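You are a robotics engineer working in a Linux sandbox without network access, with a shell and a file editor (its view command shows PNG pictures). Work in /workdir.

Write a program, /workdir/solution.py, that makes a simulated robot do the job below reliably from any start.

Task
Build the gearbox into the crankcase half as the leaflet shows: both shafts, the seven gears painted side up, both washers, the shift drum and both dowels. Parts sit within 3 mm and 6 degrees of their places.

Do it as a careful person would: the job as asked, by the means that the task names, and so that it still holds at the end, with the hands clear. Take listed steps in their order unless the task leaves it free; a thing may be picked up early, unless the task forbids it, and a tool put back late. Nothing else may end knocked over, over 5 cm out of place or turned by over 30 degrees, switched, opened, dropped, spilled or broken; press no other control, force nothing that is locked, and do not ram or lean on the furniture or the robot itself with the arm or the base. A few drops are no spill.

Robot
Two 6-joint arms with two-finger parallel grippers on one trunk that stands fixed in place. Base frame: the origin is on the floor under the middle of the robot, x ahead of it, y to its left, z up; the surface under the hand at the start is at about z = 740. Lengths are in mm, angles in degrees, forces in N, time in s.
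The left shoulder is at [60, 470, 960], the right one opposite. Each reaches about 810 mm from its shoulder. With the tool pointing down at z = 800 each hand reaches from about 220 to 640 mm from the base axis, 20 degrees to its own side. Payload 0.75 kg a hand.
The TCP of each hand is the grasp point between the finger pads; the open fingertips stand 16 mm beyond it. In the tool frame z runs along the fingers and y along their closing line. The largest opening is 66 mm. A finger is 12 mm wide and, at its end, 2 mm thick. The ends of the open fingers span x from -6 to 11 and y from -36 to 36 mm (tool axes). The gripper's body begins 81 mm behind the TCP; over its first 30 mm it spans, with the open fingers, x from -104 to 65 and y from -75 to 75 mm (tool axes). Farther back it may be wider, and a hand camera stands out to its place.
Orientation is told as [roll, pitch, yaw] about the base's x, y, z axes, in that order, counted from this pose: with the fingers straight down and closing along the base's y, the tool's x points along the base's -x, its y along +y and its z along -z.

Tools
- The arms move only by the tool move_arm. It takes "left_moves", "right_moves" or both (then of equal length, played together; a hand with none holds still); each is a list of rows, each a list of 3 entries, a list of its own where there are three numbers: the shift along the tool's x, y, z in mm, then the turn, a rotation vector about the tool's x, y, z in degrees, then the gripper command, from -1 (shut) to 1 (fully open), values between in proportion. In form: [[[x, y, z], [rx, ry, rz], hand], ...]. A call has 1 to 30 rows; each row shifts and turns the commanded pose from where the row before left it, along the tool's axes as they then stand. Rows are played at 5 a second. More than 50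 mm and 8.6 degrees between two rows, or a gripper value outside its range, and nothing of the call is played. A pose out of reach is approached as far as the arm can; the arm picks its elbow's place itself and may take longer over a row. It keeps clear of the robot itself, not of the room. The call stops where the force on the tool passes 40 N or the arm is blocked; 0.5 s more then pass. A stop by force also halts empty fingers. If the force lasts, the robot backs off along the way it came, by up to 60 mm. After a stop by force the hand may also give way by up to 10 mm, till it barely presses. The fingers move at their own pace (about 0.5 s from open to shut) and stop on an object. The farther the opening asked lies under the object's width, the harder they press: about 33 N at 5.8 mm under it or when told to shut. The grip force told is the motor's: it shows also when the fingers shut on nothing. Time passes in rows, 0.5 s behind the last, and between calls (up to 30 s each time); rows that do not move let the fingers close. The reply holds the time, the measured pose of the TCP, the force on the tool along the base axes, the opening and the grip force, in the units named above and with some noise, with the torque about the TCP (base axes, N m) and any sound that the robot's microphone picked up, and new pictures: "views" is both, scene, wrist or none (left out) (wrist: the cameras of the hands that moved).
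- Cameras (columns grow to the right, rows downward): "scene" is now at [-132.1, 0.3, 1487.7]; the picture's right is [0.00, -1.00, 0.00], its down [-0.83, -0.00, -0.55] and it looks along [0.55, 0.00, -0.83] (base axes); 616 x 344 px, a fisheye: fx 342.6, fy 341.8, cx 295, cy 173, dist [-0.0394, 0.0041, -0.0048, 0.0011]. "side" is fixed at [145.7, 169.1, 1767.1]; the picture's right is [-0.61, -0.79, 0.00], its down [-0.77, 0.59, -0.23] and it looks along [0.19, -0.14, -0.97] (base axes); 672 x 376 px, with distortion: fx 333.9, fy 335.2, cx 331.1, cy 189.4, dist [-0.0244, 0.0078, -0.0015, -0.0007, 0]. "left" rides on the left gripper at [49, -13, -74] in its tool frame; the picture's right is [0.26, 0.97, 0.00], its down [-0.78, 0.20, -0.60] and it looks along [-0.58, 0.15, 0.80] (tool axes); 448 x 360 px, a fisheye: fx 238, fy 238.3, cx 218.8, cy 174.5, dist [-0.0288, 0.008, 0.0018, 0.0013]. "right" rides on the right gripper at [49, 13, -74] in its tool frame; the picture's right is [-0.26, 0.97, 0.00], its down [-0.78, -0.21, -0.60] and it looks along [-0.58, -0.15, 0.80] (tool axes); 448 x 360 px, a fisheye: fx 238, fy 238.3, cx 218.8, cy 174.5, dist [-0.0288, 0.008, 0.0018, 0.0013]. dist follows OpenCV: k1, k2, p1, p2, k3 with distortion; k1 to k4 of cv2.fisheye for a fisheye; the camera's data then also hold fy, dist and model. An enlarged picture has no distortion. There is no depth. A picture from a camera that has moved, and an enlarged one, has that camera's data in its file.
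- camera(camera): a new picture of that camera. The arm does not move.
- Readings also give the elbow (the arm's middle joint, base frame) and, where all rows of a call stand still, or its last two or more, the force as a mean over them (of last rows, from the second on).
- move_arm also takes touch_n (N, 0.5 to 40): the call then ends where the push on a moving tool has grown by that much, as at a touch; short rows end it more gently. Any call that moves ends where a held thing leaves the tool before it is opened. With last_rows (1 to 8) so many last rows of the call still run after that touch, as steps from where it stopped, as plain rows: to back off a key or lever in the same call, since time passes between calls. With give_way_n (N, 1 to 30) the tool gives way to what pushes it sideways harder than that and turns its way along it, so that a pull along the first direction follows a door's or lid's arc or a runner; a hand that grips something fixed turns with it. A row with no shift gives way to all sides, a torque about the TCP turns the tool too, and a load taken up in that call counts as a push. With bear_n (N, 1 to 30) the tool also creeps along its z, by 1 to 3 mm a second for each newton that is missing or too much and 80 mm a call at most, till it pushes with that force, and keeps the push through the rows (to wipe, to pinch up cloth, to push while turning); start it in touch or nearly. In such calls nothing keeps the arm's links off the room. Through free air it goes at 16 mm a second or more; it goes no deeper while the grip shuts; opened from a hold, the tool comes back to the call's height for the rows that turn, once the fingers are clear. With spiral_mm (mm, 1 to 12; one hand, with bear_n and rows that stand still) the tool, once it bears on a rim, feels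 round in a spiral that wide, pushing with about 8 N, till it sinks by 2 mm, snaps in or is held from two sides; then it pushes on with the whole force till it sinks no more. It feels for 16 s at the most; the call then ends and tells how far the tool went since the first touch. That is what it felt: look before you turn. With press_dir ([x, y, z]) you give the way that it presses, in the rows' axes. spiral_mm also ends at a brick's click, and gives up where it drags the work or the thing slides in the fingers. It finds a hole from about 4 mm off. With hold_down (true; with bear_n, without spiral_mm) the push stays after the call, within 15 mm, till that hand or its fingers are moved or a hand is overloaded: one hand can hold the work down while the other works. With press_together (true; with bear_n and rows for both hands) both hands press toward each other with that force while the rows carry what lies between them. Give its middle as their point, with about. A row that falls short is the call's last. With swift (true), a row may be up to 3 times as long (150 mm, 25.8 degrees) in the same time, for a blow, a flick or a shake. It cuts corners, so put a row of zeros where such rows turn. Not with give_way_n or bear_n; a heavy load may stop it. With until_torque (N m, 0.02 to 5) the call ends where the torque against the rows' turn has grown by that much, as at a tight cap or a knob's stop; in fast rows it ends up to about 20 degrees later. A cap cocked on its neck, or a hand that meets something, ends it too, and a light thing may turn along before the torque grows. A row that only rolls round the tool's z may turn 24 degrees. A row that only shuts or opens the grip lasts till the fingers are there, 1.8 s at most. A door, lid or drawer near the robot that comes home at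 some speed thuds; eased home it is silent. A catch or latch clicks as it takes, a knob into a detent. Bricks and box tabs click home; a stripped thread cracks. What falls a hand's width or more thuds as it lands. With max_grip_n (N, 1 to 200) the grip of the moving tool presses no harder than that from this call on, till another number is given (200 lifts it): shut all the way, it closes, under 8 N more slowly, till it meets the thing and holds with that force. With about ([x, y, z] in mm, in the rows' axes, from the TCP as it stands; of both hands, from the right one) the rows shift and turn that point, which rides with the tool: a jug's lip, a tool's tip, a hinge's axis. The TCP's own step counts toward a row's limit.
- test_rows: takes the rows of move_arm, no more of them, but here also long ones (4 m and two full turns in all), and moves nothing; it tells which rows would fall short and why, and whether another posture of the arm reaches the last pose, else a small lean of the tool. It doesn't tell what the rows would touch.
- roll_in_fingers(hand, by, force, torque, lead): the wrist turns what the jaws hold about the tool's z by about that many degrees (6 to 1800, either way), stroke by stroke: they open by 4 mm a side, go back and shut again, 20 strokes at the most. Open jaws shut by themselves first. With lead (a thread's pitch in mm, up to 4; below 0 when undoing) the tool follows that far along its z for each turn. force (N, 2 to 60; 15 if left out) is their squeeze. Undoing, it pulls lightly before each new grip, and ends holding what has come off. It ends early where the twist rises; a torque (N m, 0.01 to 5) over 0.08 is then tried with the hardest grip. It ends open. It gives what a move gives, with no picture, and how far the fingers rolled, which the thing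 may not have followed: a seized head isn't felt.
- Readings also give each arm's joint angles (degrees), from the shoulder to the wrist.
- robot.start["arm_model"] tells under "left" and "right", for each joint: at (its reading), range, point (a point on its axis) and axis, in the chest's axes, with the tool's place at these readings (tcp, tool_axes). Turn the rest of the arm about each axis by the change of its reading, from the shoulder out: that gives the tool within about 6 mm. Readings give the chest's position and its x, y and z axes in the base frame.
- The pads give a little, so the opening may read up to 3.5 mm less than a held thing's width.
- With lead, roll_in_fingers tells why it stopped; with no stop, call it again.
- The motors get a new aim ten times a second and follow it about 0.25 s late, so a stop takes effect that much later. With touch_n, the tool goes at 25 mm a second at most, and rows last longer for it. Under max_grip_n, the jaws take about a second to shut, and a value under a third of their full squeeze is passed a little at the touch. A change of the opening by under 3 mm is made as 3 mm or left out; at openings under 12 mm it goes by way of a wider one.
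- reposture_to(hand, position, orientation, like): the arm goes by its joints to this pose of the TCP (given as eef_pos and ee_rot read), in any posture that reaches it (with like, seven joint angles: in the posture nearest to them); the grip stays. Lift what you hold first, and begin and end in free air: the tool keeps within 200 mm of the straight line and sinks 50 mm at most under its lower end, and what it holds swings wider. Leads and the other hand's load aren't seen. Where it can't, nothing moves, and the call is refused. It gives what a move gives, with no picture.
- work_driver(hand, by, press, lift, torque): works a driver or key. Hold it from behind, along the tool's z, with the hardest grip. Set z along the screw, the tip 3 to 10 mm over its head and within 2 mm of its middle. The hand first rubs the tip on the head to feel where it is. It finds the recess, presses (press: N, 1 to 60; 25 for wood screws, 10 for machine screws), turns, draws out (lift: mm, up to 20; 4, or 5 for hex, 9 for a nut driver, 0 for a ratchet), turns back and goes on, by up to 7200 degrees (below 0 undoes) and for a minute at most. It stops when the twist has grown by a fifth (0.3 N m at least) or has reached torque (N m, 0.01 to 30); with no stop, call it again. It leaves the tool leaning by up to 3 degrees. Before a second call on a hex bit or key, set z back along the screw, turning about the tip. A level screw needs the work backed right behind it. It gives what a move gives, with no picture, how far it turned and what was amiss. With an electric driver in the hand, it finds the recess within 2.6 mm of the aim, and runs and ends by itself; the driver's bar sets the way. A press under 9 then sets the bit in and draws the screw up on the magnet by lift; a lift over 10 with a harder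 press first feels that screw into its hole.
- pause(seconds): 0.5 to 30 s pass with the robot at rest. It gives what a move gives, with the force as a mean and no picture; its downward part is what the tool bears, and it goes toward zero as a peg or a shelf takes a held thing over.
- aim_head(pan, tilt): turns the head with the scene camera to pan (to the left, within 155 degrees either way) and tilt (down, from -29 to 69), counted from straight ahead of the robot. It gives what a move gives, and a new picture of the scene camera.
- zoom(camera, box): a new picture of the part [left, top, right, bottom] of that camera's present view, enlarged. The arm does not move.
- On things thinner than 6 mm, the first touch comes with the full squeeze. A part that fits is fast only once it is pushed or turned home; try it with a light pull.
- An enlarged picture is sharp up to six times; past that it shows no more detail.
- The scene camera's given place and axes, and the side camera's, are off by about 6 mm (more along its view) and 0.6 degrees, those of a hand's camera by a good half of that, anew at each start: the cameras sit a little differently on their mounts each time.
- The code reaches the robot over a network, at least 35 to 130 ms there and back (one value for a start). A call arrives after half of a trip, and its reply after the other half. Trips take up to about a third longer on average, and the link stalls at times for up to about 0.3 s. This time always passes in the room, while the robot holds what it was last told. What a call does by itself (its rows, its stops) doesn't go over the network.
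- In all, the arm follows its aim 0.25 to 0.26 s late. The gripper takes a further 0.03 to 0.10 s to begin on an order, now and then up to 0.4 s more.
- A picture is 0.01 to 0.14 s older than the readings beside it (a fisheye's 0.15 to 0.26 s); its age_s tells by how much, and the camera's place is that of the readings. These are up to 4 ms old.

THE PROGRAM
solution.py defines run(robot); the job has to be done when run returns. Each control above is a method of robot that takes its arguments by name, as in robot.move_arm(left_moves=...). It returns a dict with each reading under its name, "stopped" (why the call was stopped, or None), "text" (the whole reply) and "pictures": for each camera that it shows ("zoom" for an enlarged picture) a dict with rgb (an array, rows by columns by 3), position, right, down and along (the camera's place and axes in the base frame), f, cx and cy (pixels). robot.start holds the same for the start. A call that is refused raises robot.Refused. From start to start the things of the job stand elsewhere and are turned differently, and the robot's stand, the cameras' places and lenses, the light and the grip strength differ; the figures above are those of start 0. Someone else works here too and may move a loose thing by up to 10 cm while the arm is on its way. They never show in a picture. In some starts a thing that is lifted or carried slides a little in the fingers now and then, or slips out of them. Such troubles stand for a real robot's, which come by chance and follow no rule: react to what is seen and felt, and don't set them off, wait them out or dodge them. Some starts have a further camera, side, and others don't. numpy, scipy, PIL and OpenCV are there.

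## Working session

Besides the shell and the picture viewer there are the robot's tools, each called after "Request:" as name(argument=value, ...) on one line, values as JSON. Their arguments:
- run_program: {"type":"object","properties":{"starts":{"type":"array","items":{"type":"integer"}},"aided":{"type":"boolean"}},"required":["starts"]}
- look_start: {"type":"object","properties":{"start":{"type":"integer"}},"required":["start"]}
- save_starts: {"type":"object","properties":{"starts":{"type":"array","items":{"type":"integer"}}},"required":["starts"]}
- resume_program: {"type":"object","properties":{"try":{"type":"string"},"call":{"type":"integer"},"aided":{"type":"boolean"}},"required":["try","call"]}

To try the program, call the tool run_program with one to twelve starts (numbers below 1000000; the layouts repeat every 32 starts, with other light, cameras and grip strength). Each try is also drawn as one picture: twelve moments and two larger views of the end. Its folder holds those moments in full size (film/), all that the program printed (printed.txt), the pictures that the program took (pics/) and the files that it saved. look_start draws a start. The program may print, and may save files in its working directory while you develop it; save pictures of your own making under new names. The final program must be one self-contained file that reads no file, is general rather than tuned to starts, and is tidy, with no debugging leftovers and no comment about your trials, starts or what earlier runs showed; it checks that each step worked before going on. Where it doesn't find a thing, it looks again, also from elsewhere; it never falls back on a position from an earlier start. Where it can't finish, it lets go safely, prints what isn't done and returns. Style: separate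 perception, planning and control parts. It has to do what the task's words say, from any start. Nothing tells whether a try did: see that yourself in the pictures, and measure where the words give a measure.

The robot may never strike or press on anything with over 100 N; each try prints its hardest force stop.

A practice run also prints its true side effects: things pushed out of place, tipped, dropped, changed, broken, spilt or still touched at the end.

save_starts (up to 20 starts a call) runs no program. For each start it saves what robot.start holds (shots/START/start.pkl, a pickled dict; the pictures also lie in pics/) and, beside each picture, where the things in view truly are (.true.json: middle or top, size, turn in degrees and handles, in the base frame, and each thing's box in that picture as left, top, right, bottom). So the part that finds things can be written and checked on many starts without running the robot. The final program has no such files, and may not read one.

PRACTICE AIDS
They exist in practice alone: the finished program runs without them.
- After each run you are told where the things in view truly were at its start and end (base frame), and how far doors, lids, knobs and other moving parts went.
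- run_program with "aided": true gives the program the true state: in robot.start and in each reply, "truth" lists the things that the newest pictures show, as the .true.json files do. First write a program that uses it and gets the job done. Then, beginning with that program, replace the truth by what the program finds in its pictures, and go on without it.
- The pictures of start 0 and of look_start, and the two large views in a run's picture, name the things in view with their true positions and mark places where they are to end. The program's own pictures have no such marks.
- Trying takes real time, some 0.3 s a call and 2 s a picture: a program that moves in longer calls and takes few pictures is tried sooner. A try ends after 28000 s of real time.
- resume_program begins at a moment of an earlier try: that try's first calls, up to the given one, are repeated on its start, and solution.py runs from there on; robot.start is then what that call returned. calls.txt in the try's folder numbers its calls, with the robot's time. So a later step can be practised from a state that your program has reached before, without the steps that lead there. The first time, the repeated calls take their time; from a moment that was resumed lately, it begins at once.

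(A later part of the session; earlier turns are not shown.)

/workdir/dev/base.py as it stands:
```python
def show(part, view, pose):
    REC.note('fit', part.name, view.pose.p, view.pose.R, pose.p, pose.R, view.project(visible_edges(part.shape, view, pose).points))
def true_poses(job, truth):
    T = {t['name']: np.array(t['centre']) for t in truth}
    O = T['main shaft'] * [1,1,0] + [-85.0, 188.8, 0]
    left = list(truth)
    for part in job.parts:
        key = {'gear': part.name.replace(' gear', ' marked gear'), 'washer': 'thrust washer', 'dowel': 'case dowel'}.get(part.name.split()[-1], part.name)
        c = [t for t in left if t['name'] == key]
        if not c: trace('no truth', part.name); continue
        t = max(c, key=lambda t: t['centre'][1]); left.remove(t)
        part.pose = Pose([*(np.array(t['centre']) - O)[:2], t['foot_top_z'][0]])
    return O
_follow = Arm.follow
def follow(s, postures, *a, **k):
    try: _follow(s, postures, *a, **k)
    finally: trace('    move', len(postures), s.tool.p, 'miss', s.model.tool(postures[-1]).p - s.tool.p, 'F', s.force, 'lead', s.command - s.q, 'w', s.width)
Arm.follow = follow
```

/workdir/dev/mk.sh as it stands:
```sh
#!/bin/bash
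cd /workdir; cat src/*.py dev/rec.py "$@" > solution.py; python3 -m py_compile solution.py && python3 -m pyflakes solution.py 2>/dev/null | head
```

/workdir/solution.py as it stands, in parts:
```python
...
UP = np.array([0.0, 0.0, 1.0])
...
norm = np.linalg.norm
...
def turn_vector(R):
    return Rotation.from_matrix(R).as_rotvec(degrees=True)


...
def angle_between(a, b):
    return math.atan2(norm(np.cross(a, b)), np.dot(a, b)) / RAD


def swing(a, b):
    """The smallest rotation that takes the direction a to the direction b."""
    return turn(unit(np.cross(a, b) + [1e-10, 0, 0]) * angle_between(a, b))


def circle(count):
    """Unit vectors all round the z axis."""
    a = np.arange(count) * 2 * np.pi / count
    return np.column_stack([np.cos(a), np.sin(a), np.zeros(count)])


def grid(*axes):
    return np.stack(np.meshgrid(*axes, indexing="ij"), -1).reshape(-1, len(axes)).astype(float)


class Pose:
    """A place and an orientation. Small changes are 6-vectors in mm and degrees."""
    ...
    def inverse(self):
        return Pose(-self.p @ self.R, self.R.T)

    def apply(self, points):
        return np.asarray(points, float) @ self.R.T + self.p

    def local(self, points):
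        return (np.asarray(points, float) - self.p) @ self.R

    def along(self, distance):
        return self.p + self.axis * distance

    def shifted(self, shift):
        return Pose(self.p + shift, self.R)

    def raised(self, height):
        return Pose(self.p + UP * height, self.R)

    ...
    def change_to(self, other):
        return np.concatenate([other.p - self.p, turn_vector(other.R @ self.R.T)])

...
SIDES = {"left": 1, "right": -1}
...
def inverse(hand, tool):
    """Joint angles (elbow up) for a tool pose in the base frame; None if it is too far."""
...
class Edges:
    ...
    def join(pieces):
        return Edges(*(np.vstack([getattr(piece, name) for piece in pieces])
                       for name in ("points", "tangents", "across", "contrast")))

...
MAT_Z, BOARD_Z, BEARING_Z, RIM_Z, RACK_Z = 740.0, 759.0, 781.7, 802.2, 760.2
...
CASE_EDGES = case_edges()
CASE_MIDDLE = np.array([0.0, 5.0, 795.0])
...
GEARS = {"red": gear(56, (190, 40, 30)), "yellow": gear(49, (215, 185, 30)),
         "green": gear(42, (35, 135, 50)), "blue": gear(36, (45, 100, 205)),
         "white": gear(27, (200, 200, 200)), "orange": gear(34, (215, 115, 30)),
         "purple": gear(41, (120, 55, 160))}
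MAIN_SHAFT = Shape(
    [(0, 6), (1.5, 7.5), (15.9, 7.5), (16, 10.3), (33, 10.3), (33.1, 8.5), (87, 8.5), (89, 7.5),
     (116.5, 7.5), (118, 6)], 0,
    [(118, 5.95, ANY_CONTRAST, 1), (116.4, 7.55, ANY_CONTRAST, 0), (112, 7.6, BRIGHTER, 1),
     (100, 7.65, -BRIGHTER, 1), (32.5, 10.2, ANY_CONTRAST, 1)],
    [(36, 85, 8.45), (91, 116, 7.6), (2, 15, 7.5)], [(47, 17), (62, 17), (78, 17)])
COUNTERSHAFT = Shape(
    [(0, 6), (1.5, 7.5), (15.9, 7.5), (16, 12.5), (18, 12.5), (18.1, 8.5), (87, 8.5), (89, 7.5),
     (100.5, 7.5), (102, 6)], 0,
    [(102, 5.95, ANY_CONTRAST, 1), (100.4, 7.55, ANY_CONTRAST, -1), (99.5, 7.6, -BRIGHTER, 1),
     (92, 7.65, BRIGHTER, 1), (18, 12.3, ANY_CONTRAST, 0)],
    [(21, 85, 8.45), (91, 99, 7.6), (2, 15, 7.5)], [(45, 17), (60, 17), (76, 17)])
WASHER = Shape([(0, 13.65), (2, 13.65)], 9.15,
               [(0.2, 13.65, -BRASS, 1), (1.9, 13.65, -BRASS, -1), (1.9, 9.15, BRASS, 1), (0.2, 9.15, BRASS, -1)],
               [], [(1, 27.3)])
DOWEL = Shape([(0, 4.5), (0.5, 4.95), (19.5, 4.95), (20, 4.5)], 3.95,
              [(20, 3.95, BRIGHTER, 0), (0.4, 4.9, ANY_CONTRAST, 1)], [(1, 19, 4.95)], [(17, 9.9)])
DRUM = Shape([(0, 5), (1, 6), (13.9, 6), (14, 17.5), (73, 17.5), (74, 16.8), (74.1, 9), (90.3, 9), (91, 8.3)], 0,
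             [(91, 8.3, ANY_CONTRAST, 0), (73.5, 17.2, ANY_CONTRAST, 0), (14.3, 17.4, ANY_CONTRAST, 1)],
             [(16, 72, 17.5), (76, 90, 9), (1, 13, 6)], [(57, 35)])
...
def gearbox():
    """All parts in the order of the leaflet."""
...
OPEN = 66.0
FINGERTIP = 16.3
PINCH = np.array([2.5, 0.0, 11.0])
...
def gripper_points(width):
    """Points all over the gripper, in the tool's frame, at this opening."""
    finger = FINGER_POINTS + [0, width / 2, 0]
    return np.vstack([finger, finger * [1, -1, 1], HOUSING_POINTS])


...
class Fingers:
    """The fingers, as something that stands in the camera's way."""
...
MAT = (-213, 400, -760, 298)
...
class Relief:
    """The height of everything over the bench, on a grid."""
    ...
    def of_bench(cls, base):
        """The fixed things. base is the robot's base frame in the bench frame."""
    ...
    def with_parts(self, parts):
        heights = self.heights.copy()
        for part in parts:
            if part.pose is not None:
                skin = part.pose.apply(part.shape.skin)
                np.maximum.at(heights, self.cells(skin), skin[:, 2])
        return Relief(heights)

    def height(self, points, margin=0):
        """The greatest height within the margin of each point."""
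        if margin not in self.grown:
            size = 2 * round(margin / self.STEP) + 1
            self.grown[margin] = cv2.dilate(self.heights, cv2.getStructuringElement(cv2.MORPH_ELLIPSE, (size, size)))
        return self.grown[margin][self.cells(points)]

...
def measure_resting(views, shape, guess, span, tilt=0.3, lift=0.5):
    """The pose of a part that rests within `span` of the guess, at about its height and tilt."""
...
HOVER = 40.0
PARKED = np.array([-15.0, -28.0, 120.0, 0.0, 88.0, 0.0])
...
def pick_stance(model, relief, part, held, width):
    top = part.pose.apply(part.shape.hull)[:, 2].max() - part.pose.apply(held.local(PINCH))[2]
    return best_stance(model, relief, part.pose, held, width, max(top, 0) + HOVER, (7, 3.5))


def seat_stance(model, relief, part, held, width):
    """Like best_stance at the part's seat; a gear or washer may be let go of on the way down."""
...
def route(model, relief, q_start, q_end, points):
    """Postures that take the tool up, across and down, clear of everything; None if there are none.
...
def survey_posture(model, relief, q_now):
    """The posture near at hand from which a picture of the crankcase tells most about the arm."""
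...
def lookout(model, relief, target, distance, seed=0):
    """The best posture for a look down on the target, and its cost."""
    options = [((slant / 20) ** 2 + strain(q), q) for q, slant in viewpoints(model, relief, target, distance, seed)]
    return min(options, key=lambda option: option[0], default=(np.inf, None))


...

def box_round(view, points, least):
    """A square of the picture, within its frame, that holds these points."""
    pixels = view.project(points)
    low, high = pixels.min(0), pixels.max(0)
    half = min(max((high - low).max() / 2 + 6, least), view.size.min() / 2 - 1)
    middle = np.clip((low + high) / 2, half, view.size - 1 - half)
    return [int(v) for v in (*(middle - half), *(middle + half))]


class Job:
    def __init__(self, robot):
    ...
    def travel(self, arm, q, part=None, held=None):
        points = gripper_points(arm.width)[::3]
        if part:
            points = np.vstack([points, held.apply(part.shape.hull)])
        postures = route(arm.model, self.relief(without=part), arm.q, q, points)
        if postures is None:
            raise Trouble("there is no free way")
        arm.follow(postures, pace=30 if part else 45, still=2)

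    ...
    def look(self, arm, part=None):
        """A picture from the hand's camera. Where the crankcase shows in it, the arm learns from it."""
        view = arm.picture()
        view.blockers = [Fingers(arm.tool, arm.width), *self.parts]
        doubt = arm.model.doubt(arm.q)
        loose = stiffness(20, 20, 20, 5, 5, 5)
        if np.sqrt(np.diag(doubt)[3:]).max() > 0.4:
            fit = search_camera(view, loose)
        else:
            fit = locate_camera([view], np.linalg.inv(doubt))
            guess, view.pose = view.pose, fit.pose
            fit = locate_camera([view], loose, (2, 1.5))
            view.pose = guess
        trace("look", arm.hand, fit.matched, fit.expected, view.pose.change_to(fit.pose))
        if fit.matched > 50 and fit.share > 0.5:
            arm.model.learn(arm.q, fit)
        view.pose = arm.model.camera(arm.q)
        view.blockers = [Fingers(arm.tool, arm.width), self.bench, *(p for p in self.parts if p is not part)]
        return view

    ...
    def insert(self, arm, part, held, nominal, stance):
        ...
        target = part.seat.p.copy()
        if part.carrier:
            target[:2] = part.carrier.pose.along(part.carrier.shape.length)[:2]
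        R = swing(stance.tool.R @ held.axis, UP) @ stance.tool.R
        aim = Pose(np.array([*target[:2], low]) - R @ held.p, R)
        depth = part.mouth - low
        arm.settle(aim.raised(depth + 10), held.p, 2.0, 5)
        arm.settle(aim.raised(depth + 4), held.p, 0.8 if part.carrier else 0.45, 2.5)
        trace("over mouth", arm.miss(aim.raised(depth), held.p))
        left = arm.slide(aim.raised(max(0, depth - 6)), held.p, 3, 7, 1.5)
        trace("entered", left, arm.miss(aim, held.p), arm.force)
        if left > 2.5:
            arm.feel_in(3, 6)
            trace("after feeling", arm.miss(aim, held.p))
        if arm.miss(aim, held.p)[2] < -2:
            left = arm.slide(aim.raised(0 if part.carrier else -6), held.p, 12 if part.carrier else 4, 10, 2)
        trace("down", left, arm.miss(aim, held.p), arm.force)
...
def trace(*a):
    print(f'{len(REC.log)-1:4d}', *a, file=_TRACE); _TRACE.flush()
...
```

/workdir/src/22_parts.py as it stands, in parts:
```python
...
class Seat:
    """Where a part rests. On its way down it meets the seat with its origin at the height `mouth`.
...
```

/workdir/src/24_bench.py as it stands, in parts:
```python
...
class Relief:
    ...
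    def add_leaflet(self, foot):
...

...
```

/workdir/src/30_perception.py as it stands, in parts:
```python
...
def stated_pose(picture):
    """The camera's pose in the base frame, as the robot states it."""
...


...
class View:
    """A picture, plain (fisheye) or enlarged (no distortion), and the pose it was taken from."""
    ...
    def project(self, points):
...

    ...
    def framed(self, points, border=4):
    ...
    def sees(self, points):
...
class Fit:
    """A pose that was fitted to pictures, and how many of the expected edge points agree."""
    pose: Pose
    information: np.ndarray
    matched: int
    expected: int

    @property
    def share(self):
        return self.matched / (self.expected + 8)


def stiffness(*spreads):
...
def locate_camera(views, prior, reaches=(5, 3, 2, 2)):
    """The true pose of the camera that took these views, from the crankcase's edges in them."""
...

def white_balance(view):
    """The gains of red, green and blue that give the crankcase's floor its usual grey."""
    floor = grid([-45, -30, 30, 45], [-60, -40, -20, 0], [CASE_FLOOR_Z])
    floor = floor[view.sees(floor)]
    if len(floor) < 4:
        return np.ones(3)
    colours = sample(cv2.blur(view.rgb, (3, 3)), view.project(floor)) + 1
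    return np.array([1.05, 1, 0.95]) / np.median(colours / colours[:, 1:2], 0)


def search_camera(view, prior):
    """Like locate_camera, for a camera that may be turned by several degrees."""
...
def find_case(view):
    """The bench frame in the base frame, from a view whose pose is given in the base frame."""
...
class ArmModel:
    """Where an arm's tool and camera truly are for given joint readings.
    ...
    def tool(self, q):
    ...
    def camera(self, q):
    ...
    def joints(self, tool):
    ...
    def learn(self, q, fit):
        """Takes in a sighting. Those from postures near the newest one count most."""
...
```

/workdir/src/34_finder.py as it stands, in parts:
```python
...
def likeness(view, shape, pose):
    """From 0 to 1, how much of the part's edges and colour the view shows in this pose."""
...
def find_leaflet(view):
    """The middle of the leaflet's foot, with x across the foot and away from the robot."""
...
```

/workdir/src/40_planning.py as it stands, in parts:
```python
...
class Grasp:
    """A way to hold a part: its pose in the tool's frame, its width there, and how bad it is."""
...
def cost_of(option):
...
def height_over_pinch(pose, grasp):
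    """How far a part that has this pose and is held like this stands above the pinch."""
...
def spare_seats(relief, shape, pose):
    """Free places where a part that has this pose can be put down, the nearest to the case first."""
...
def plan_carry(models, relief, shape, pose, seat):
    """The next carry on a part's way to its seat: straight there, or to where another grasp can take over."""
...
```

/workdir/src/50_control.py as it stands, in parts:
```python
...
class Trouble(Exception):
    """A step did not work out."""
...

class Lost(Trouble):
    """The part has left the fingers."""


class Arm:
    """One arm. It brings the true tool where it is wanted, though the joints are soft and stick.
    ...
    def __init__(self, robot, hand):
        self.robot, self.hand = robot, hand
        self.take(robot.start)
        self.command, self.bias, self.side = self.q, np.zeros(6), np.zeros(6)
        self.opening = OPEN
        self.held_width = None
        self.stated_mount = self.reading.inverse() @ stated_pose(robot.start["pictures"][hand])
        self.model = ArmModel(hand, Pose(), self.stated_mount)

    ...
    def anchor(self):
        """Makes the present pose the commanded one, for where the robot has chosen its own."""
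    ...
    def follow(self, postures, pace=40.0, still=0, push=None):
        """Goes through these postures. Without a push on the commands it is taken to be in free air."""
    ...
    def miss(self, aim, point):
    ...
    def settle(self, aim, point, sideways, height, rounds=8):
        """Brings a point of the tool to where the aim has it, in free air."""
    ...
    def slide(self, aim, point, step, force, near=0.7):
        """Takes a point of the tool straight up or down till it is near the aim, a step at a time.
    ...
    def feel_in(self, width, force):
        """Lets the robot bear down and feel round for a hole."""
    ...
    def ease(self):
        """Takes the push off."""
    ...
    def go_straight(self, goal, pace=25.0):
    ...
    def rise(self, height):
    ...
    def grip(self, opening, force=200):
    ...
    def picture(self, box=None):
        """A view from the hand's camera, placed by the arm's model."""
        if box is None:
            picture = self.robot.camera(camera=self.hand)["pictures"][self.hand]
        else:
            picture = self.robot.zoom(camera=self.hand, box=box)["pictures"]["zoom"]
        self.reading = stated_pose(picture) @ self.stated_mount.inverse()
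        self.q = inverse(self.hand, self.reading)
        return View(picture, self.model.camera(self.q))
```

```bash
cd /workdir && python3 - <<'EOF'
p='src/50_control.py'; s=open(p).read()
s=s.replace('''        self.held_width = None
        self.stated_mount''','''        self.held_width = None
        self.balance = np.ones(3)
        self.stated_mount''')
s=s.replace("return View(picture, self.model.camera(self.q))","return View(picture, self.model.camera(self.q), self.balance)")
open(p,'w').write(s)
p='src/30_perception.py'; s=open(p).read()
s=s.replace('''def white_balance(view):''','''def box_round(view, points, least):
    """A square of the picture, within its frame, that holds these points."""
    pixels = view.project(points)
    low, high = pixels.min(0), pixels.max(0)
    half = min(max((high - low).max() / 2 + 6, least), view.size.min() / 2 - 1)
    middle = np.clip((low + high) / 2, half, view.size - 1 - half)
    return [int(v) for v in (*(middle - half), *(middle + half))]


def white_balance(view):''')
open(p,'w').write(s)
EOF
cat > src/60_job.py <<'EOF'
# ======================================================================================
# The job: looking round the workplace, and fitting the parts
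# ======================================================================================

class Workplace:
    """The arms, the bench and the parts. It moves the arms about and keeps track of the parts."""

    def __init__(self, robot):
        self.robot = robot
        self.arms = {hand: Arm(robot, hand) for hand in SIDES}
        self.parts = gearbox()
        self.working = None
        self.bench = self.scene = self.scene_balance = None

    def relief(self, without=None):
        return self.bench.with_parts([part for part in self.parts if part is not without])

    def missing(self):
        return [part for part in self.parts if part.pose is None]

    def set_up(self):
        """Finds the crankcase, the leaflet and the parts, and learns where the arms truly are."""
        for arm in self.arms.values():
            arm.anchor()
            arm.follow([PARKED])
        base = self.find_bench()
        for arm in self.arms.values():
            arm.model = ArmModel(arm.hand, base, arm.stated_mount)
        unseen = self.scan_scene(self.mat_places(), False)
        for arm in self.arms.values():
            self.calibrate(arm)
        self.comb(unseen, 6, False)
        self.comb(self.mat_places(), 10, True)

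    def find_bench(self):
        """Places the scene camera and the fixed things. Returns the base frame in the bench frame."""
        for pan, tilt in ((0, 52), (8, 46), (-8, 58)):
            picture = self.robot.aim_head(pan=pan, tilt=tilt)["pictures"]["scene"]
            base = find_case(View(picture, stated_pose(picture))).pose.inverse()
            self.scene = View(picture, base @ stated_pose(picture))
            zoomed = self.robot.zoom(camera="scene", box=box_round(self.scene, CASE_EDGES.points, 60))
            close = View(zoomed["pictures"]["zoom"], self.scene.pose)
            fit = locate_camera([close], stiffness(10, 10, 15, 0.7, 0.7, 0.7))
            trace("case", fit.matched, fit.expected, base.inverse().p)
            if fit.share > 0.5:
                self.scene.pose = close.pose = fit.pose
                self.scene_balance = white_balance(close)
                self.bench = Relief.of_bench(base)
                self.scene.blockers = [self.bench]
                leaflet = find_leaflet(self.scene)
                trace("leaflet", leaflet.share, leaflet.pose.p, leaflet.pose.R[:, 0])
                self.bench.add_leaflet(leaflet.pose)
                return base
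        raise Trouble("the crankcase is not to be seen")

    def calibrate(self, arm):
        self.use(arm)
        for _ in range(12):
            self.travel(arm, survey_posture(arm.model, self.relief(), arm.q))
            view = self.look(arm)
            if len(arm.model.sightings) >= 7:
                arm.balance = arm.balance * white_balance(view)
                return
        raise Trouble(f"the {arm.hand} hand's camera does not find the crankcase")

    def use(self, arm):
        """Parks the arm that has been working, unless it is this one."""
        if self.working not in (None, arm):
            self.travel(self.working, PARKED)
        if arm and arm is not self.working:
            arm.anchor()
        self.working = arm

    def travel(self, arm, q, part=None, held=None):
        points = gripper_points(arm.width)[::3]
        if part:
            points = np.vstack([points, held.apply(part.shape.hull)])
        postures = route(arm.model, self.relief(without=part), arm.q, q, points)
        if postures is None:
            raise Trouble("there is no free way")
        arm.follow(postures, pace=30 if part else 45, still=2)

    def look(self, arm, part=None):
        """A picture from the hand's camera. Where the crankcase shows in it, the arm learns from it."""
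        view = arm.picture()
        view.blockers = [Fingers(arm.tool, arm.width), *self.parts]
        doubt = arm.model.doubt(arm.q)
        loose = stiffness(20, 20, 20, 5, 5, 5)
        if np.sqrt(np.diag(doubt)[3:]).max() > 0.4:
            fit = search_camera(view, loose)
        else:
            fit = locate_camera([view], np.linalg.inv(doubt))
            guess, view.pose = view.pose, fit.pose
            fit = locate_camera([view], loose, (2, 1.5))
            view.pose = guess
        trace("look", arm.hand, fit.matched, fit.expected, view.pose.change_to(fit.pose))
        if fit.matched > 50 and fit.share > 0.5:
            arm.model.learn(arm.q, fit)
        view.pose = arm.model.camera(arm.q)
        view.blockers = [Fingers(arm.tool, arm.width), self.bench, *(p for p in self.parts if p is not part)]
        return view

    def close_up(self, arm, view, points):
        points = points[view.framed(points)]
        if len(points) == 0:
            return view
        close = arm.picture(box_round(view, points, 40))
        close.blockers = view.blockers
        return close

    def mat_places(self):
        """Places all over the mat, at the height of a small part."""
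        places = grid(np.arange(*MAT[:2], 10), np.arange(*MAT[2:], 10), [0])
        places[:, 2] = self.bench.height(places) + 12
        return places[places[:, 2] < RACK_Z + 14]

    def identify(self, views, wanted, tumbled):
        """Gives the missing parts the poses in which these views show them."""
        for shape in (MAIN_SHAFT, COUNTERSHAFT, *GEARS.values(), DRUM, WASHER, DOWEL):
            parts = [part for part in self.missing() if part.shape is shape]
            if parts:
                poses = identify(views, self.bench, self.parts, shape, wanted, tumbled)[:len(parts)]
                for part, pose in zip(parts, poses):
                    part.pose = pose
                    trace("found", part.name, pose.p, pose.axis)

    def low_places(self, places):
        return self.bench.height(places, -2) < RACK_Z + 2

    def scan_scene(self, places, tumbled):
        """Looks for the missing parts with the scene camera. Returns the places that it cannot see."""
        self.use(None)
        views = []
        for corner in grid([-213, -10], [-360, -141, 79], [MAT_Z]):
            box = box_round(self.scene, corner + grid([0, 205], [0, 219], [0, 50]), 40)
            picture = self.robot.zoom(camera="scene", box=box)["pictures"]["zoom"]
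            views.append(View(picture, self.scene.pose, self.scene_balance, [self.bench, *self.parts]))
        self.identify(views, self.low_places, tumbled)
        return places[~np.any([view.sees(places - UP * 10) for view in views], 0)]

    def comb(self, places, looks, tumbled, wanted=None):
        """Looks at these places with the hands' cameras, till no part is missing."""
        for seed in range(looks):
            if not self.missing() or len(places) == 0:
                return
            near = norm(places[:, None, :2] - places[:, :2], axis=2) < 85
            near = near[near.sum(1).argmax()]
            target = places[near].mean(0)
            options = [(*lookout(arm.model, self.relief(), target, 250, seed), arm) for arm in self.arms.values()]
            _, q, arm = min(options, key=lambda option: option[0] + (option[2] is not self.working))
            trace("comb", target, len(places), near.sum(), _, arm.hand)
            if q is None:
                places = places[~near]
                continue
            self.use(arm)
            self.travel(arm, q)
            close = self.close_up(arm, self.look(arm), target + circle(12) * 105)
            self.identify([close], wanted or self.low_places, tumbled)
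            places = places[~close.sees(places)]

    def find_again(self, part, last_seen):
        """Looks for a part that is not where it was: near there first, and then everywhere."""
        def nearby(places):
            return (norm(places[:, :2] - last_seen[:2], axis=1) < 125) & (self.bench.height(places, -2) < RIM_Z + 1)

        places = grid(np.arange(*MAT[:2], 10), np.arange(*MAT[2:], 10), [0])
        places[:, 2] = self.bench.height(places) + 12
        self.comb(places[nearby(places)], 4, True, nearby)
        if part.pose is None:
            self.comb(self.scan_scene(self.mat_places(), True), 6, True)
        self.comb(self.mat_places(), 10, True)
        if part.pose is None:
            raise Trouble("it is nowhere to be seen")

    def measure(self, arm, part):
        """Measures a loose part from close by. Tells whether it is there."""
        view = self.look(arm, part)
        first = measure_resting([view], part.shape, part.pose, 12)
        close = self.close_up(arm, view, first.pose.apply(part.shape.hull))
        fit = measure_resting([close], part.shape, first.pose, 1.5)
        trace("measure", part.name, first.matched, first.expected, fit.matched, fit.expected, round(likeness(close, part.shape, fit.pose), 2), fit.pose.p, fit.pose.axis, "moved", fit.pose.p - part.pose.p)
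        show(part, close, fit.pose)
        if fit.share > 0.33:
            part.pose = fit.pose
        return fit.share > 0.33

    def measure_held(self, arm, part, held):
        """The pose in the tool's frame of the part that the arm holds."""
        part.pose = arm.tool @ held
        view = self.look(arm, part)
        close = self.close_up(arm, view, (arm.tool @ held).apply(part.shape.hull))
        fit = measure_held([close], part.shape, arm.tool, arm.tool @ held, 3)
        if fit.share < 0.5:
            fit = max(fit, measure_held([close], part.shape, arm.tool, arm.tool @ held, 9), key=lambda f: f.share)
        if fit.share > 0.5:
            off_middle = arm.tool.local(fit.pose.along(fit.pose.local(arm.tool.apply(PINCH))[2]))[1]
            arm.model.fingers = arm.model.fingers.shifted([0, 0.6 * off_middle, 0])
        now = arm.tool.inverse() @ fit.pose
        trace("held", part.name, fit.matched, fit.expected, "shift", now.p - held.p, "turn", turn_vector(swing(held.axis, now.axis)), "w", arm.width)
        show(part, close, fit.pose)
        return now if fit.share > 0.25 else held

    def measure_seated(self, arm, part, seat):
        """Measures a part that was left in this seat. Tells whether it is there."""
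        view = self.look(arm, part)
        close = self.close_up(arm, view, seat.pose.apply(part.shape.hull))
        fit = measure_seated([close], part.shape, seat)
        trace("seated", part.name, fit.matched, fit.expected, round(likeness(close, part.shape, fit.pose), 2), fit.pose.p - seat.pose.p, fit.pose.axis)
        show(part, close, fit.pose)
        part.pose = fit.pose
        return fit.share > 0.25


class Fitter:
    """Takes the parts up and fits them, one after the other."""
    ATTEMPTS = 8

    def __init__(self, workplace):
        self.place = workplace
        self.parts = workplace.parts

    def plan(self, part):
        """The next carry for this part. Of two like parts, the handier one is taken."""
        models = [arm.model for arm in self.place.arms.values()]
        twins = [p for p in self.parts if p.shape is part.shape and p.pose is not None and not p.fitted]
        plans = [(plan_carry(models, self.place.relief(without=p), p.shape, p.pose, part.seat), p) for p in twins]
        carry, twin = min(plans, key=lambda plan: cost_of(plan[0]) + 3 * bool(plan[0] and plan[0].seat is not part.seat))
        if carry is None:
            raise Trouble("there is no way to take it")
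        part.pose, twin.pose = twin.pose, part.pose
        trace("plan", part.name, carry.take.model.hand, round(carry.take.cost, 1), round(carry.leave.cost, 1), "lean", round(angle_between(carry.take.tool.axis, -UP)), round(angle_between(carry.leave.tool.axis, -UP)), "" if carry.seat is part.seat else ("via", carry.seat.pose.p))
        return carry

    def approach(self, arm, part, stance):
        """Brings the open hand over the part and measures it there. Returns the stance that suits it then."""
        arm.opening = OPEN
        for _ in range(3):
            over = stance.tool.raised(height_over_pinch(part.pose, stance.grasp) + HOVER)
            self.place.travel(arm, arm.model.joints(over))
            if not self.place.measure(arm, part):
                raise Lost("it is not where it was seen")
            planned = stance.tool
            stance = pick_stance(arm.model, self.place.relief(without=part), part.pose, stance.grasp, planned)
            if stance is None:
                raise Trouble("it cannot be taken as planned")
            if norm(planned.change_to(stance.tool)[3:]) < 15:
                break
        return stance

    def take(self, arm, part, stance):
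        """Grips the part and draws it out of what it stands in. Returns the grasp that came of it."""
        stance = self.approach(arm, part, stance)
        aim, grasp, top = stance.tool, stance.grasp, height_over_pinch(part.pose, stance.grasp)
        arm.opening = stance.opening
        arm.settle(aim.raised(top + 16), PINCH, 1.8, 6)
        if top > 12:
            arm.go_straight(aim.raised(10))
        arm.settle(aim.raised(6), PINCH, 0.9, 4)
        if part.shape is WASHER:
            left = arm.slide(aim.raised(-4), PINCH, 2.5, 6.5, 0.9) - 4
            arm.ease()
        else:
            left = arm.slide(aim, PINCH, 4, 6, 0.9)
        trace("at part", round(left, 1), arm.miss(aim, PINCH), arm.force)
        if left > 4:
            raise Lost("the fingers met something on their way down")
        arm.grip(0)
        trace("gripped", arm.width, arm.miss(aim, PINCH), arm.force)
        if not -4 < arm.width - grasp.width < 1.5:
            arm.grip(stance.opening)
            raise Lost("the fingers did not close on it")
        arm.held_width = arm.width
        middle = arm.tool.local(part.pose.apply(grasp.held.local(PINCH) * UP))
        held = Pose(middle * [1, 0, 1] - grasp.held.axis * grasp.held.local(PINCH)[2], grasp.held.R)
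        sunk = self.place.bench.height(part.pose.p) - part.pose.p[2]
        if sunk > 5:
            arm.slide(arm.tool.raised(sunk + 1), held.p, 6, 22, 1.5)
        return Grasp(part.shape, held, grasp.width)

    def bring(self, arm, part, grasp, stance, seat):
        """Carries the part over the seat and measures how it sits in the fingers.

        Returns the stance that suits that."""
        relief = self.place.relief(without=part)
        if seat.carrier:
            top = seat.carrier.pose.along(seat.carrier.shape.length)
            seat = Seat(Pose((*top[:2], seat.pose.p[2])), seat.mouth, seat.carrier)
        for _ in range(3):
            over = stance.tool.raised(seat.mouth - (stance.tool @ grasp.held).p[2] + 22)
            self.place.travel(arm, arm.model.joints(over), part, grasp.held)
            grasp.held = self.place.measure_held(arm, part, grasp.held)
            planned, stance = stance.tool, seat_stance(arm.model, relief, seat, grasp, stance.tool)
            if stance is None:
                raise Trouble("it sits badly in the fingers")
            trace("replanned", round(stance.cost, 1), planned.change_to(stance.tool))
            if norm(planned.change_to(stance.tool)[3:]) < 12:
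                break
        return stance

    def insert(self, arm, stance, seat):
        """Lowers the part into its seat."""
        aim, foot = stance.tool, stance.grasp.held.p
        depth = seat.mouth - aim.apply(foot)[2]
        arm.settle(aim.raised(depth + 10), foot, 2.0, 5)
        if seat.depth == 0:
            arm.settle(aim.raised(5), foot, 3, 3)
            arm.slide(aim.raised(-2), foot, 2.5, 6, 0.9)
        else:
            arm.settle(aim.raised(depth + 4), foot, 0.8 if seat.carrier else 0.45, 2.5)
            trace("over mouth", arm.miss(aim.raised(depth), foot))
            left = arm.slide(aim.raised(max(0, depth - 6)), foot, 3, 7, 1.5)
            trace("entered", round(left, 1), arm.miss(aim, foot), arm.force)
            if left > 2.5:
                arm.feel_in(3, 6)
            left = arm.slide(aim, foot, 12 if seat.carrier else 4, 10, 2 if seat.carrier else 1)
            trace("down", round(left, 1), arm.miss(aim, foot), arm.force)
            if left > max(3.5, depth - 8):
                raise Trouble("it does not go in")
        if arm.force[2] > 6:
            arm.ease()

    def let_go(self, arm, part, stance, seat):
        """Opens the hand, draws it off, and looks whether the part has stayed in its seat."""
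        arm.grip(stance.opening)
        part.pose = seat.pose
        top = max(seat.mouth, seat.pose.apply(part.shape.hull)[:, 2].max())
        arm.rise(top - arm.tool.apply(PINCH)[2] + 25)
        arm.grip(OPEN)
        if seat is not part.seat:
            return
        if not self.place.measure_seated(arm, part, seat):
            raise Lost("it is not in its seat")
        part.fitted = part.pose.p[2] < seat.pose.p[2] + 3

    def carry(self, part, plan):
        arm = self.place.arms[plan.take.model.hand]
        self.place.use(arm)
        grasp = self.take(arm, part, plan.take)
        stance = plan.leave
        for tries_left in (2, 1, 0):
            try:
                stance = self.bring(arm, part, grasp, stance, plan.seat)
                self.insert(arm, stance, plan.seat)
                break
            except Trouble as trouble:
                trace("TROUBLE holding", trouble)
                if arm.held_width is None:
                    raise
                arm.rise(15)
                if not tries_left:
                    self.set_aside(arm, part, grasp)
                    raise
        self.let_go(arm, part, stance, plan.seat)

    def set_aside(self, arm, part, grasp):
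        """Puts the part that the arm holds down in a free place."""
        relief = self.place.relief(without=part)
        options = [(seat_stance(arm.model, relief, seat, grasp), seat)
                   for seat in spare_seats(relief, part.shape, arm.tool @ grasp.held)[:60]]
        stance, seat = min(options, key=lambda option: cost_of(option[0]), default=(None, None))
        if stance:
            stance = self.bring(arm, part, grasp, stance, seat)
            self.insert(arm, stance, seat)
            self.let_go(arm, part, stance, seat)

    def withdraw(self):
        """Takes the working hand up and away after a step that failed."""
        arm = self.place.working
        if arm:
            if arm.opening == 0:
                arm.grip(min(OPEN, arm.width + 8))
            arm.rise(max(20, TRAVEL_Z + FINGERTIP - arm.tool.p[2]))
            arm.grip(OPEN)

    def install(self, part):
        """Tries till the part is seen in its seat. Tells whether it is."""
        last_seen = CASE_MIDDLE
        for _ in range(self.ATTEMPTS):
            try:
                if part.pose is None:
                    self.place.find_again(part, last_seen)
                self.carry(part, self.plan(part))
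            except Trouble as trouble:
                print(f"{part.name}: {trouble}")
                trace("TROUBLE", part.name, trouble)
                arm = self.place.working
                if isinstance(trouble, (Lost, Halted)) and arm:
                    last_seen, part.pose = arm.tool.p, None
                self.withdraw()
            if part.fitted:
                return True
        return False


def main(robot):
    workplace = Workplace(robot)
    try:
        workplace.set_up()
        fitter = Fitter(workplace)
        for part in workplace.parts:
            if not fitter.install(part):
                break
        workplace.use(None)
    except Trouble as trouble:
        print(f"Stopped: {trouble}")
    undone = [part.name for part in workplace.parts if not part.fitted]
    print("Not fitted: " + ", ".join(undone) if undone else "The gearbox is built.")
EOF
python3 - <<'EOF'
p='/workdir/src/50_control.py'; s=open(p).read()
s=s.replace('''class Lost(Trouble):
    """The part has left the fingers."""''','''class Lost(Trouble):
    """The part is not where it should be."""''')
open(p,'w').write(s)
EOF
dev/mk.sh dev/base.py; grep -n "^def main" solution.py
```

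```text
2061:def main(robot):
```

Request:
run_program(starts=[0,2,18,24,7,22])

```text
start 0: the program ran to its end; ended at 3144 s after 1429 calls; force stops 0; side effects: none; picture: runs/016_start0/film.png
truly, at the start (base frame, mm): main shaft middle [500.0, -205.0, 803.0], turned 90.0 degrees; countershaft middle [450.0, -255.0, 795.0], turned 90.0 degrees; red marked gear middle [456.0, 224.0, 748.0], turned 156.0 degrees; yellow marked gear middle [637.0, 203.0, 748.0], turned -73.0 degrees; green marked gear middle [419.0, 149.0, 748.0], turned -180.0 degrees; blue marked gear middle [269.0, -80.0, 748.0], turned -63.0 degrees; white marked gear middle [239.0, 162.0, 748.0], turned 0.0 degrees; orange marked gear middle [247.0, 27.0, 748.0], turned -61.0 degrees; purple marked gear middle [302.0, 195.0, 748.0], turned 158.0 degrees; thrust washer middle [282.0, -200.0, 748.0], turned 90.0 degrees; case dowel middle [282.0, -336.0, 750.0], turned 117.0 degrees; thrust washer middle [264.0, -293.0, 741.0], turned 56.0 degrees; case dowel middle [366.0, -306.0, 750.0], turned 103.0 degrees; shift drum middle [232.0, -195.0, 785.0], turned 158.0 degrees; yellow bullet plug middle [324.0, -386.0, 746.0], turned 0.0 degrees; red bullet plug middle [252.0, -386.0, 746.0], turned 0.0 degrees
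truly, at the end (base frame, mm): main shaft middle [415.0, -16.0, 825.0], turned 121.0 degrees; countershaft middle [415.0, -55.0, 817.0], turned 161.0 degrees; red marked gear middle [415.0, -55.0, 792.0], turned 88.0 degrees; yellow marked gear middle [415.0, -55.0, 808.0], turned -118.0 degrees; green marked gear middle [414.0, -55.0, 823.0], turned -163.0 degrees; blue marked gear middle [415.0, -55.0, 838.0], turned -129.0 degrees; white marked gear middle [415.0, -16.0, 807.0], turned 80.0 degrees; orange marked gear middle [414.0, -16.0, 823.0], turned -130.0 degrees; purple marked gear middle [414.0, -16.0, 838.0], turned 88.0 degrees; thrust washer middle [415.0, -16.0, 846.0], turned -40.0 degrees; case dowel middle [354.0, 88.0, 804.0], turned -135.0 degrees; thrust washer middle [414.0, -55.0, 846.0], turned 116.0 degrees; case dowel middle [267.0, -140.0, 745.0], turned 151.0 degrees; shift drum middle [453.0, -94.0, 813.0], turned 130.0 degrees; white bullet plug middle [288.0, -416.0, 746.0], turned 0.0 degrees; green bullet plug middle [360.0, -436.0, 746.0], turned 0.0 degrees
yellow gear: it left the fingers
yellow gear: it left the fingers
green gear: it left the fingers
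blue gear: it is not where it was seen
main shaft's washer: it is not where it was seen
left dowel: it sits badly in the fingers
left dowel: it is not where it was seen
left dowel: it is nowhere to be seen
left dowel: it is nowhere to be seen
right dowel: it is not where it was seen
right dowel: it is nowhere to be seen
right dowel: it is nowhere to be seen
right dowel: it is nowhere to be seen
right dowel: it is nowhere to be seen
right dowel: it is nowhere to be seen
right dowel: it is nowhere to be seen
right dowel: it is nowhere to be seen
Not fitted: right dowel
calls 1430 real 4408 cpu 1368

start 2: the program ran to its end; ended at 793 s after 549 calls; force stops 0; side effects: none; picture: runs/016_start2/film.png
truly, at the start (base frame, mm): main shaft middle [550.0, -155.0, 803.0], turned 90.0 degrees; countershaft middle [500.0, -205.0, 795.0], turned 90.0 degrees; red marked gear middle [567.0, 216.0, 748.0], turned 86.0 degrees; yellow marked gear middle [578.0, 309.0, 748.0], turned 65.0 degrees; green marked gear middle [357.0, 263.0, 748.0], turned 44.0 degrees; blue marked gear middle [431.0, 237.0, 748.0], turned 56.0 degrees; white marked gear middle [286.0, -42.0, 748.0], turned 120.0 degrees; orange marked gear middle [327.0, 113.0, 748.0], turned 90.0 degrees; purple marked gear middle [350.0, 48.0, 748.0], turned 14.0 degrees; thrust washer middle [310.0, -124.0, 741.0], turned 84.0 degrees; case dowel middle [293.0, -86.0, 750.0], turned -128.0 degrees; thrust washer middle [337.0, -196.0, 748.0], turned 87.0 degrees; case dowel middle [329.0, -254.0, 750.0], turned 175.0 degrees; shift drum middle [271.0, -283.0, 785.0], turned -89.0 degrees; red bullet plug middle [302.0, -336.0, 746.0], turned 0.0 degrees; yellow bullet plug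 middle [374.0, -336.0, 746.0], turned 0.0 degrees
truly, at the end (base frame, mm): main shaft middle [465.0, 34.0, 825.0], turned 172.0 degrees; countershaft middle [465.0, -5.0, 817.0], turned 127.0 degrees; red marked gear middle [465.0, -5.0, 792.0], turned 76.0 degrees; yellow marked gear middle [465.0, -5.0, 808.0], turned 4.0 degrees; green marked gear middle [465.0, -5.0, 823.0], turned 154.0 degrees; blue marked gear middle [465.0, -5.0, 838.0], turned -23.0 degrees; white marked gear middle [465.0, 34.0, 807.0], turned 130.0 degrees; orange marked gear middle [466.0, 34.0, 823.0], turned 50.0 degrees; purple marked gear middle [465.0, 34.0, 838.0], turned -47.0 degrees; thrust washer middle [465.0, 34.0, 846.0], turned 113.0 degrees; case dowel middle [293.0, -86.0, 750.0], turned -128.0 degrees; thrust washer middle [465.0, -5.0, 846.0], turned 46.0 degrees; case dowel middle [329.0, -254.0, 750.0], turned 175.0 degrees; shift drum middle [456.0, -111.0, 766.0], turned -90.0 degrees; white bullet plug middle [338.0, -366.0, 746.0], turned 0.0 degrees; red bullet plug middle [302.0, -336.0, 746.0], turned 0.0 degrees
shift drum: it does not go in
shift drum: it is not where it was seen
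shift drum: there is no way to take it
shift drum: there is no way to take it
shift drum: there is no way to take it
shift drum: there is no way to take it
shift drum: there is no way to take it
shift drum: there is no way to take it
Not fitted: shift drum, left dowel, right dowel
calls 550 real 846 cpu 100

start 18: the program ran to its end; ended at 924 s after 645 calls; force stops 0; side effects: gb drum on the floor; picture: runs/016_start18/film.png
truly, at the start (base frame, mm): main shaft middle [550.0, -205.0, 803.0], turned 90.0 degrees; countershaft middle [500.0, -255.0, 795.0], turned 90.0 degrees; red marked gear middle [521.0, 154.0, 748.0], turned 178.0 degrees; yellow marked gear middle [420.0, 222.0, 748.0], turned -10.0 degrees; green marked gear middle [582.0, 228.0, 748.0], turned -33.0 degrees; blue marked gear middle [317.0, 183.0, 748.0], turned -107.0 degrees; white marked gear middle [287.0, 130.0, 748.0], turned 3.0 degrees; orange marked gear middle [282.0, -16.0, 748.0], turned 58.0 degrees; purple marked gear middle [352.0, -23.0, 748.0], turned -81.0 degrees; thrust washer middle [321.0, -159.0, 741.0], turned 113.0 degrees; case dowel middle [278.0, -324.0, 750.0], turned -44.0 degrees; thrust washer middle [339.0, -293.0, 741.0], turned 120.0 degrees; case dowel middle [339.0, -68.0, 750.0], turned -90.0 degrees; shift drum middle [298.0, -167.0, 785.0], turned 134.0 degrees; red bullet plug middle [302.0, -386.0, 746.0], turned 0.0 degrees; yellow bullet plug middle [374.0, -386.0, 746.0], turned 0.0 degrees
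truly, at the end (base frame, mm): main shaft middle [465.0, -16.0, 825.0], turned 107.0 degrees; countershaft middle [465.0, -55.0, 817.0], turned -22.0 degrees; red marked gear middle [465.0, -55.0, 792.0], turned -152.0 degrees; yellow marked gear middle [465.0, -55.0, 808.0], turned -40.0 degrees; green marked gear middle [465.0, -55.0, 823.0], turned -62.0 degrees; blue marked gear middle [465.0, -55.0, 838.0], turned 33.0 degrees; white marked gear middle [465.0, -16.0, 807.0], turned -177.0 degrees; orange marked gear middle [465.0, -16.0, 823.0], turned 69.0 degrees; purple marked gear middle [465.0, -16.0, 838.0], turned 35.0 degrees; thrust washer middle [319.0, -152.0, 741.0], turned 114.0 degrees; case dowel middle [278.0, -324.0, 750.0], turned -44.0 degrees; thrust washer middle [465.0, -55.0, 846.0], turned 131.0 degrees; case dowel middle [339.0, -68.0, 750.0], turned -90.0 degrees; shift drum middle [866.0, -522.0, 17.0], turned 144.0 degrees; white bullet plug middle [338.0, -416.0, 746.0], turned 0.0 degrees; red bullet plug middle [302.0, -386.0, 746.0], turned 0.0 degrees
purple gear: it left the fingers
main shaft's washer: the fingers did not close on it
main shaft's washer: the fingers did not close on it
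main shaft's washer: the fingers did not close on it
main shaft's washer: the fingers did not close on it
main shaft's washer: the fingers did not close on it
main shaft's washer: the fingers did not close on it
main shaft's washer: the fingers did not close on it
main shaft's washer: the fingers did not close on it
Not fitted: main shaft's washer, shift drum, left dowel, right dowel
calls 646 real 940 cpu 145

start 24: the program ran to its end; ended at 1471 s after 925 calls; force stops 0; side effects: gb blue on the floor; picture: runs/016_start24/film.png
truly, at the start (base frame, mm): main shaft middle [500.0, -205.0, 803.0], turned 90.0 degrees; countershaft middle [450.0, -255.0, 795.0], turned 90.0 degrees; red marked gear middle [506.0, 190.0, 748.0], turned 78.0 degrees; yellow marked gear middle [435.0, 235.0, 748.0], turned 90.0 degrees; green marked gear middle [412.0, 163.0, 748.0], turned 45.0 degrees; blue marked gear middle [298.0, 238.0, 748.0], turned 62.0 degrees; white marked gear middle [254.0, 173.0, 748.0], turned 63.0 degrees; orange marked gear middle [340.0, 142.0, 748.0], turned 79.0 degrees; purple marked gear middle [333.0, -320.0, 748.0], turned 104.0 degrees; thrust washer middle [234.0, -212.0, 741.0], turned 98.0 degrees; case dowel middle [353.0, -368.0, 750.0], turned 95.0 degrees; thrust washer middle [263.0, -113.0, 741.0], turned 91.0 degrees; case dowel middle [270.0, -157.0, 750.0], turned 58.0 degrees; shift drum middle [274.0, 79.0, 785.0], turned -95.0 degrees; yellow bullet plug middle [324.0, -386.0, 746.0], turned 0.0 degrees; red bullet plug middle [252.0, -386.0, 746.0], turned 0.0 degrees
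truly, at the end (base frame, mm): main shaft middle [415.0, -16.0, 825.0], turned 109.0 degrees; countershaft middle [415.0, -55.0, 817.0], turned -22.0 degrees; red marked gear middle [415.0, -54.0, 792.0], turned 38.0 degrees; yellow marked gear middle [415.0, -54.0, 808.0], turned -170.0 degrees; green marked gear middle [415.0, -55.0, 823.0], turned 44.0 degrees; blue marked gear middle [328.0, -149.0, 18.0], turned -85.0 degrees; white marked gear middle [254.0, 173.0, 748.0], turned 63.0 degrees; orange marked gear middle [340.0, 142.0, 748.0], turned 79.0 degrees; purple marked gear middle [333.0, -320.0, 748.0], turned 104.0 degrees; thrust washer middle [234.0, -212.0, 741.0], turned 98.0 degrees; case dowel middle [353.0, -368.0, 750.0], turned 95.0 degrees; thrust washer middle [263.0, -113.0, 741.0], turned 91.0 degrees; case dowel middle [270.0, -157.0, 750.0], turned 58.0 degrees; shift drum middle [274.0, 79.0, 785.0], turned -95.0 degrees; white bullet plug middle [288.0, -416.0, 746.0], turned 0.0 degrees; green bullet plug middle [360.0, -436.0, 746.0], turned 0.0 degrees
blue gear: it left the fingers
blue gear: it is nowhere to be seen
blue gear: it is nowhere to be seen
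blue gear: it is nowhere to be seen
blue gear: it is nowhere to be seen
blue gear: it is nowhere to be seen
blue gear: it is nowhere to be seen
blue gear: it is nowhere to be seen
Not fitted: blue gear, white gear, orange gear, purple gear, countershaft's washer, main shaft's washer, shift drum, left dowel, right dowel
calls 926 real 1437 cpu 174

start 7: the program ran to its end; ended at 2465 s after 1063 calls; force stops 0; side effects: none; picture: runs/016_start7/film.png
truly, at the start (base frame, mm): main shaft middle [550.0, -155.0, 803.0], turned 90.0 degrees; countershaft middle [500.0, -205.0, 795.0], turned 90.0 degrees; red marked gear middle [574.0, 218.0, 748.0], turned 78.0 degrees; yellow marked gear middle [417.0, 268.0, 748.0], turned -125.0 degrees; green marked gear middle [299.0, 194.0, 748.0], turned 47.0 degrees; blue marked gear middle [332.0, 276.0, 748.0], turned 49.0 degrees; white marked gear middle [304.0, 129.0, 748.0], turned 94.0 degrees; orange marked gear middle [537.0, 314.0, 748.0], turned -60.0 degrees; purple marked gear middle [309.0, 67.0, 748.0], turned -23.0 degrees; thrust washer middle [305.0, -151.0, 745.0], turned 98.0 degrees; case dowel middle [291.0, -46.0, 750.0], turned -55.0 degrees; thrust washer middle [334.0, -219.0, 741.0], turned 66.0 degrees; case dowel middle [350.0, -51.0, 750.0], turned -86.0 degrees; shift drum middle [294.0, -91.0, 785.0], turned -78.0 degrees; red bullet plug middle [302.0, -336.0, 746.0], turned 0.0 degrees; yellow bullet plug middle [374.0, -336.0, 746.0], turned 0.0 degrees
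truly, at the end (base frame, mm): main shaft middle [465.0, 34.0, 825.0], turned 172.0 degrees; countershaft middle [465.0, -5.0, 817.0], turned 128.0 degrees; red marked gear middle [465.0, -5.0, 792.0], turned 77.0 degrees; yellow marked gear middle [465.0, -5.0, 808.0], turned -5.0 degrees; green marked gear middle [465.0, -5.0, 823.0], turned -144.0 degrees; blue marked gear middle [465.0, -5.0, 838.0], turned 169.0 degrees; white marked gear middle [465.0, 34.0, 807.0], turned 104.0 degrees; orange marked gear middle [465.0, 34.0, 822.0], turned -119.0 degrees; purple marked gear middle [465.0, 34.0, 837.0], turned -43.0 degrees; thrust washer middle [465.0, 33.0, 846.0], turned 21.0 degrees; case dowel middle [404.0, 138.0, 804.0], turned -44.0 degrees; thrust washer middle [465.0, -5.0, 846.0], turned 27.0 degrees; case dowel middle [401.0, -77.0, 806.0], turned 82.0 degrees; shift drum middle [503.0, -44.0, 813.0], turned -68.0 degrees; white bullet plug middle [338.0, -366.0, 746.0], turned 0.0 degrees; red bullet plug middle [302.0, -336.0, 746.0], turned 0.0 degrees
right dowel: it is not in its seat
right dowel: it is nowhere to be seen
right dowel: it is nowhere to be seen
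right dowel: it is nowhere to be seen
right dowel: it is nowhere to be seen
right dowel: it is not where it was seen
right dowel: it is nowhere to be seen
right dowel: it is not where it was seen
Not fitted: right dowel
calls 1064 real 3759 cpu 1254

start 22: the program ran to its end; ended at 1800 s after 885 calls; force stops 0; side effects: none; picture: runs/016_start22/film.png
truly, at the start (base frame, mm): main shaft middle [600.0, -255.0, 803.0], turned 90.0 degrees; countershaft middle [550.0, -305.0, 795.0], turned 90.0 degrees; red marked gear middle [621.0, 157.0, 748.0], turned 107.0 degrees; yellow marked gear middle [527.0, 161.0, 748.0], turned 118.0 degrees; green marked gear middle [434.0, 192.0, 748.0], turned 130.0 degrees; blue marked gear middle [358.0, 159.0, 748.0], turned -115.0 degrees; white marked gear middle [320.0, -127.0, 748.0], turned -49.0 degrees; orange marked gear middle [379.0, -9.0, 748.0], turned 58.0 degrees; purple marked gear middle [398.0, -111.0, 748.0], turned -179.0 degrees; thrust washer middle [364.0, -209.0, 741.0], turned 120.0 degrees; case dowel middle [439.0, 139.0, 750.0], turned 65.0 degrees; thrust washer middle [363.0, -295.0, 746.0], turned 73.0 degrees; case dowel middle [441.0, -353.0, 750.0], turned 12.0 degrees; shift drum middle [371.0, -376.0, 785.0], turned 118.0 degrees; red bullet plug middle [352.0, -436.0, 746.0], turned 0.0 degrees; yellow bullet plug middle [424.0, -436.0, 746.0], turned 0.0 degrees
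truly, at the end (base frame, mm): main shaft middle [515.0, -66.0, 825.0], turned 109.0 degrees; countershaft middle [515.0, -105.0, 817.0], turned 160.0 degrees; red marked gear middle [514.0, -105.0, 792.0], turned 68.0 degrees; yellow marked gear middle [515.0, -105.0, 807.0], turned 67.0 degrees; green marked gear middle [515.0, -105.0, 823.0], turned 121.0 degrees; blue marked gear middle [514.0, -105.0, 838.0], turned -128.0 degrees; white marked gear middle [515.0, -66.0, 807.0], turned -37.0 degrees; orange marked gear middle [515.0, -66.0, 823.0], turned 108.0 degrees; purple marked gear middle [515.0, -66.0, 838.0], turned -108.0 degrees; thrust washer middle [514.0, -105.0, 846.0], turned 131.0 degrees; case dowel middle [454.0, 38.0, 804.0], turned 55.0 degrees; thrust washer middle [515.0, -66.0, 846.0], turned 12.0 degrees; case dowel middle [451.0, -178.0, 806.0], turned -68.0 degrees; shift drum middle [553.0, -144.0, 813.0], turned 119.0 degrees; red bullet plug middle [352.0, -436.0, 746.0], turned 0.0 degrees; white bullet plug middle [388.0, -466.0, 746.0], turned 0.0 degrees
blue gear: it is not where it was seen
right dowel: it is not in its seat
right dowel: it is not where it was seen
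right dowel: it is not where it was seen
right dowel: it is not where it was seen
right dowel: it is not where it was seen
right dowel: it is not where it was seen
right dowel: it is not where it was seen
right dowel: it is not where it was seen
Not fitted: right dowel
calls 886 real 2377 cpu 748
```

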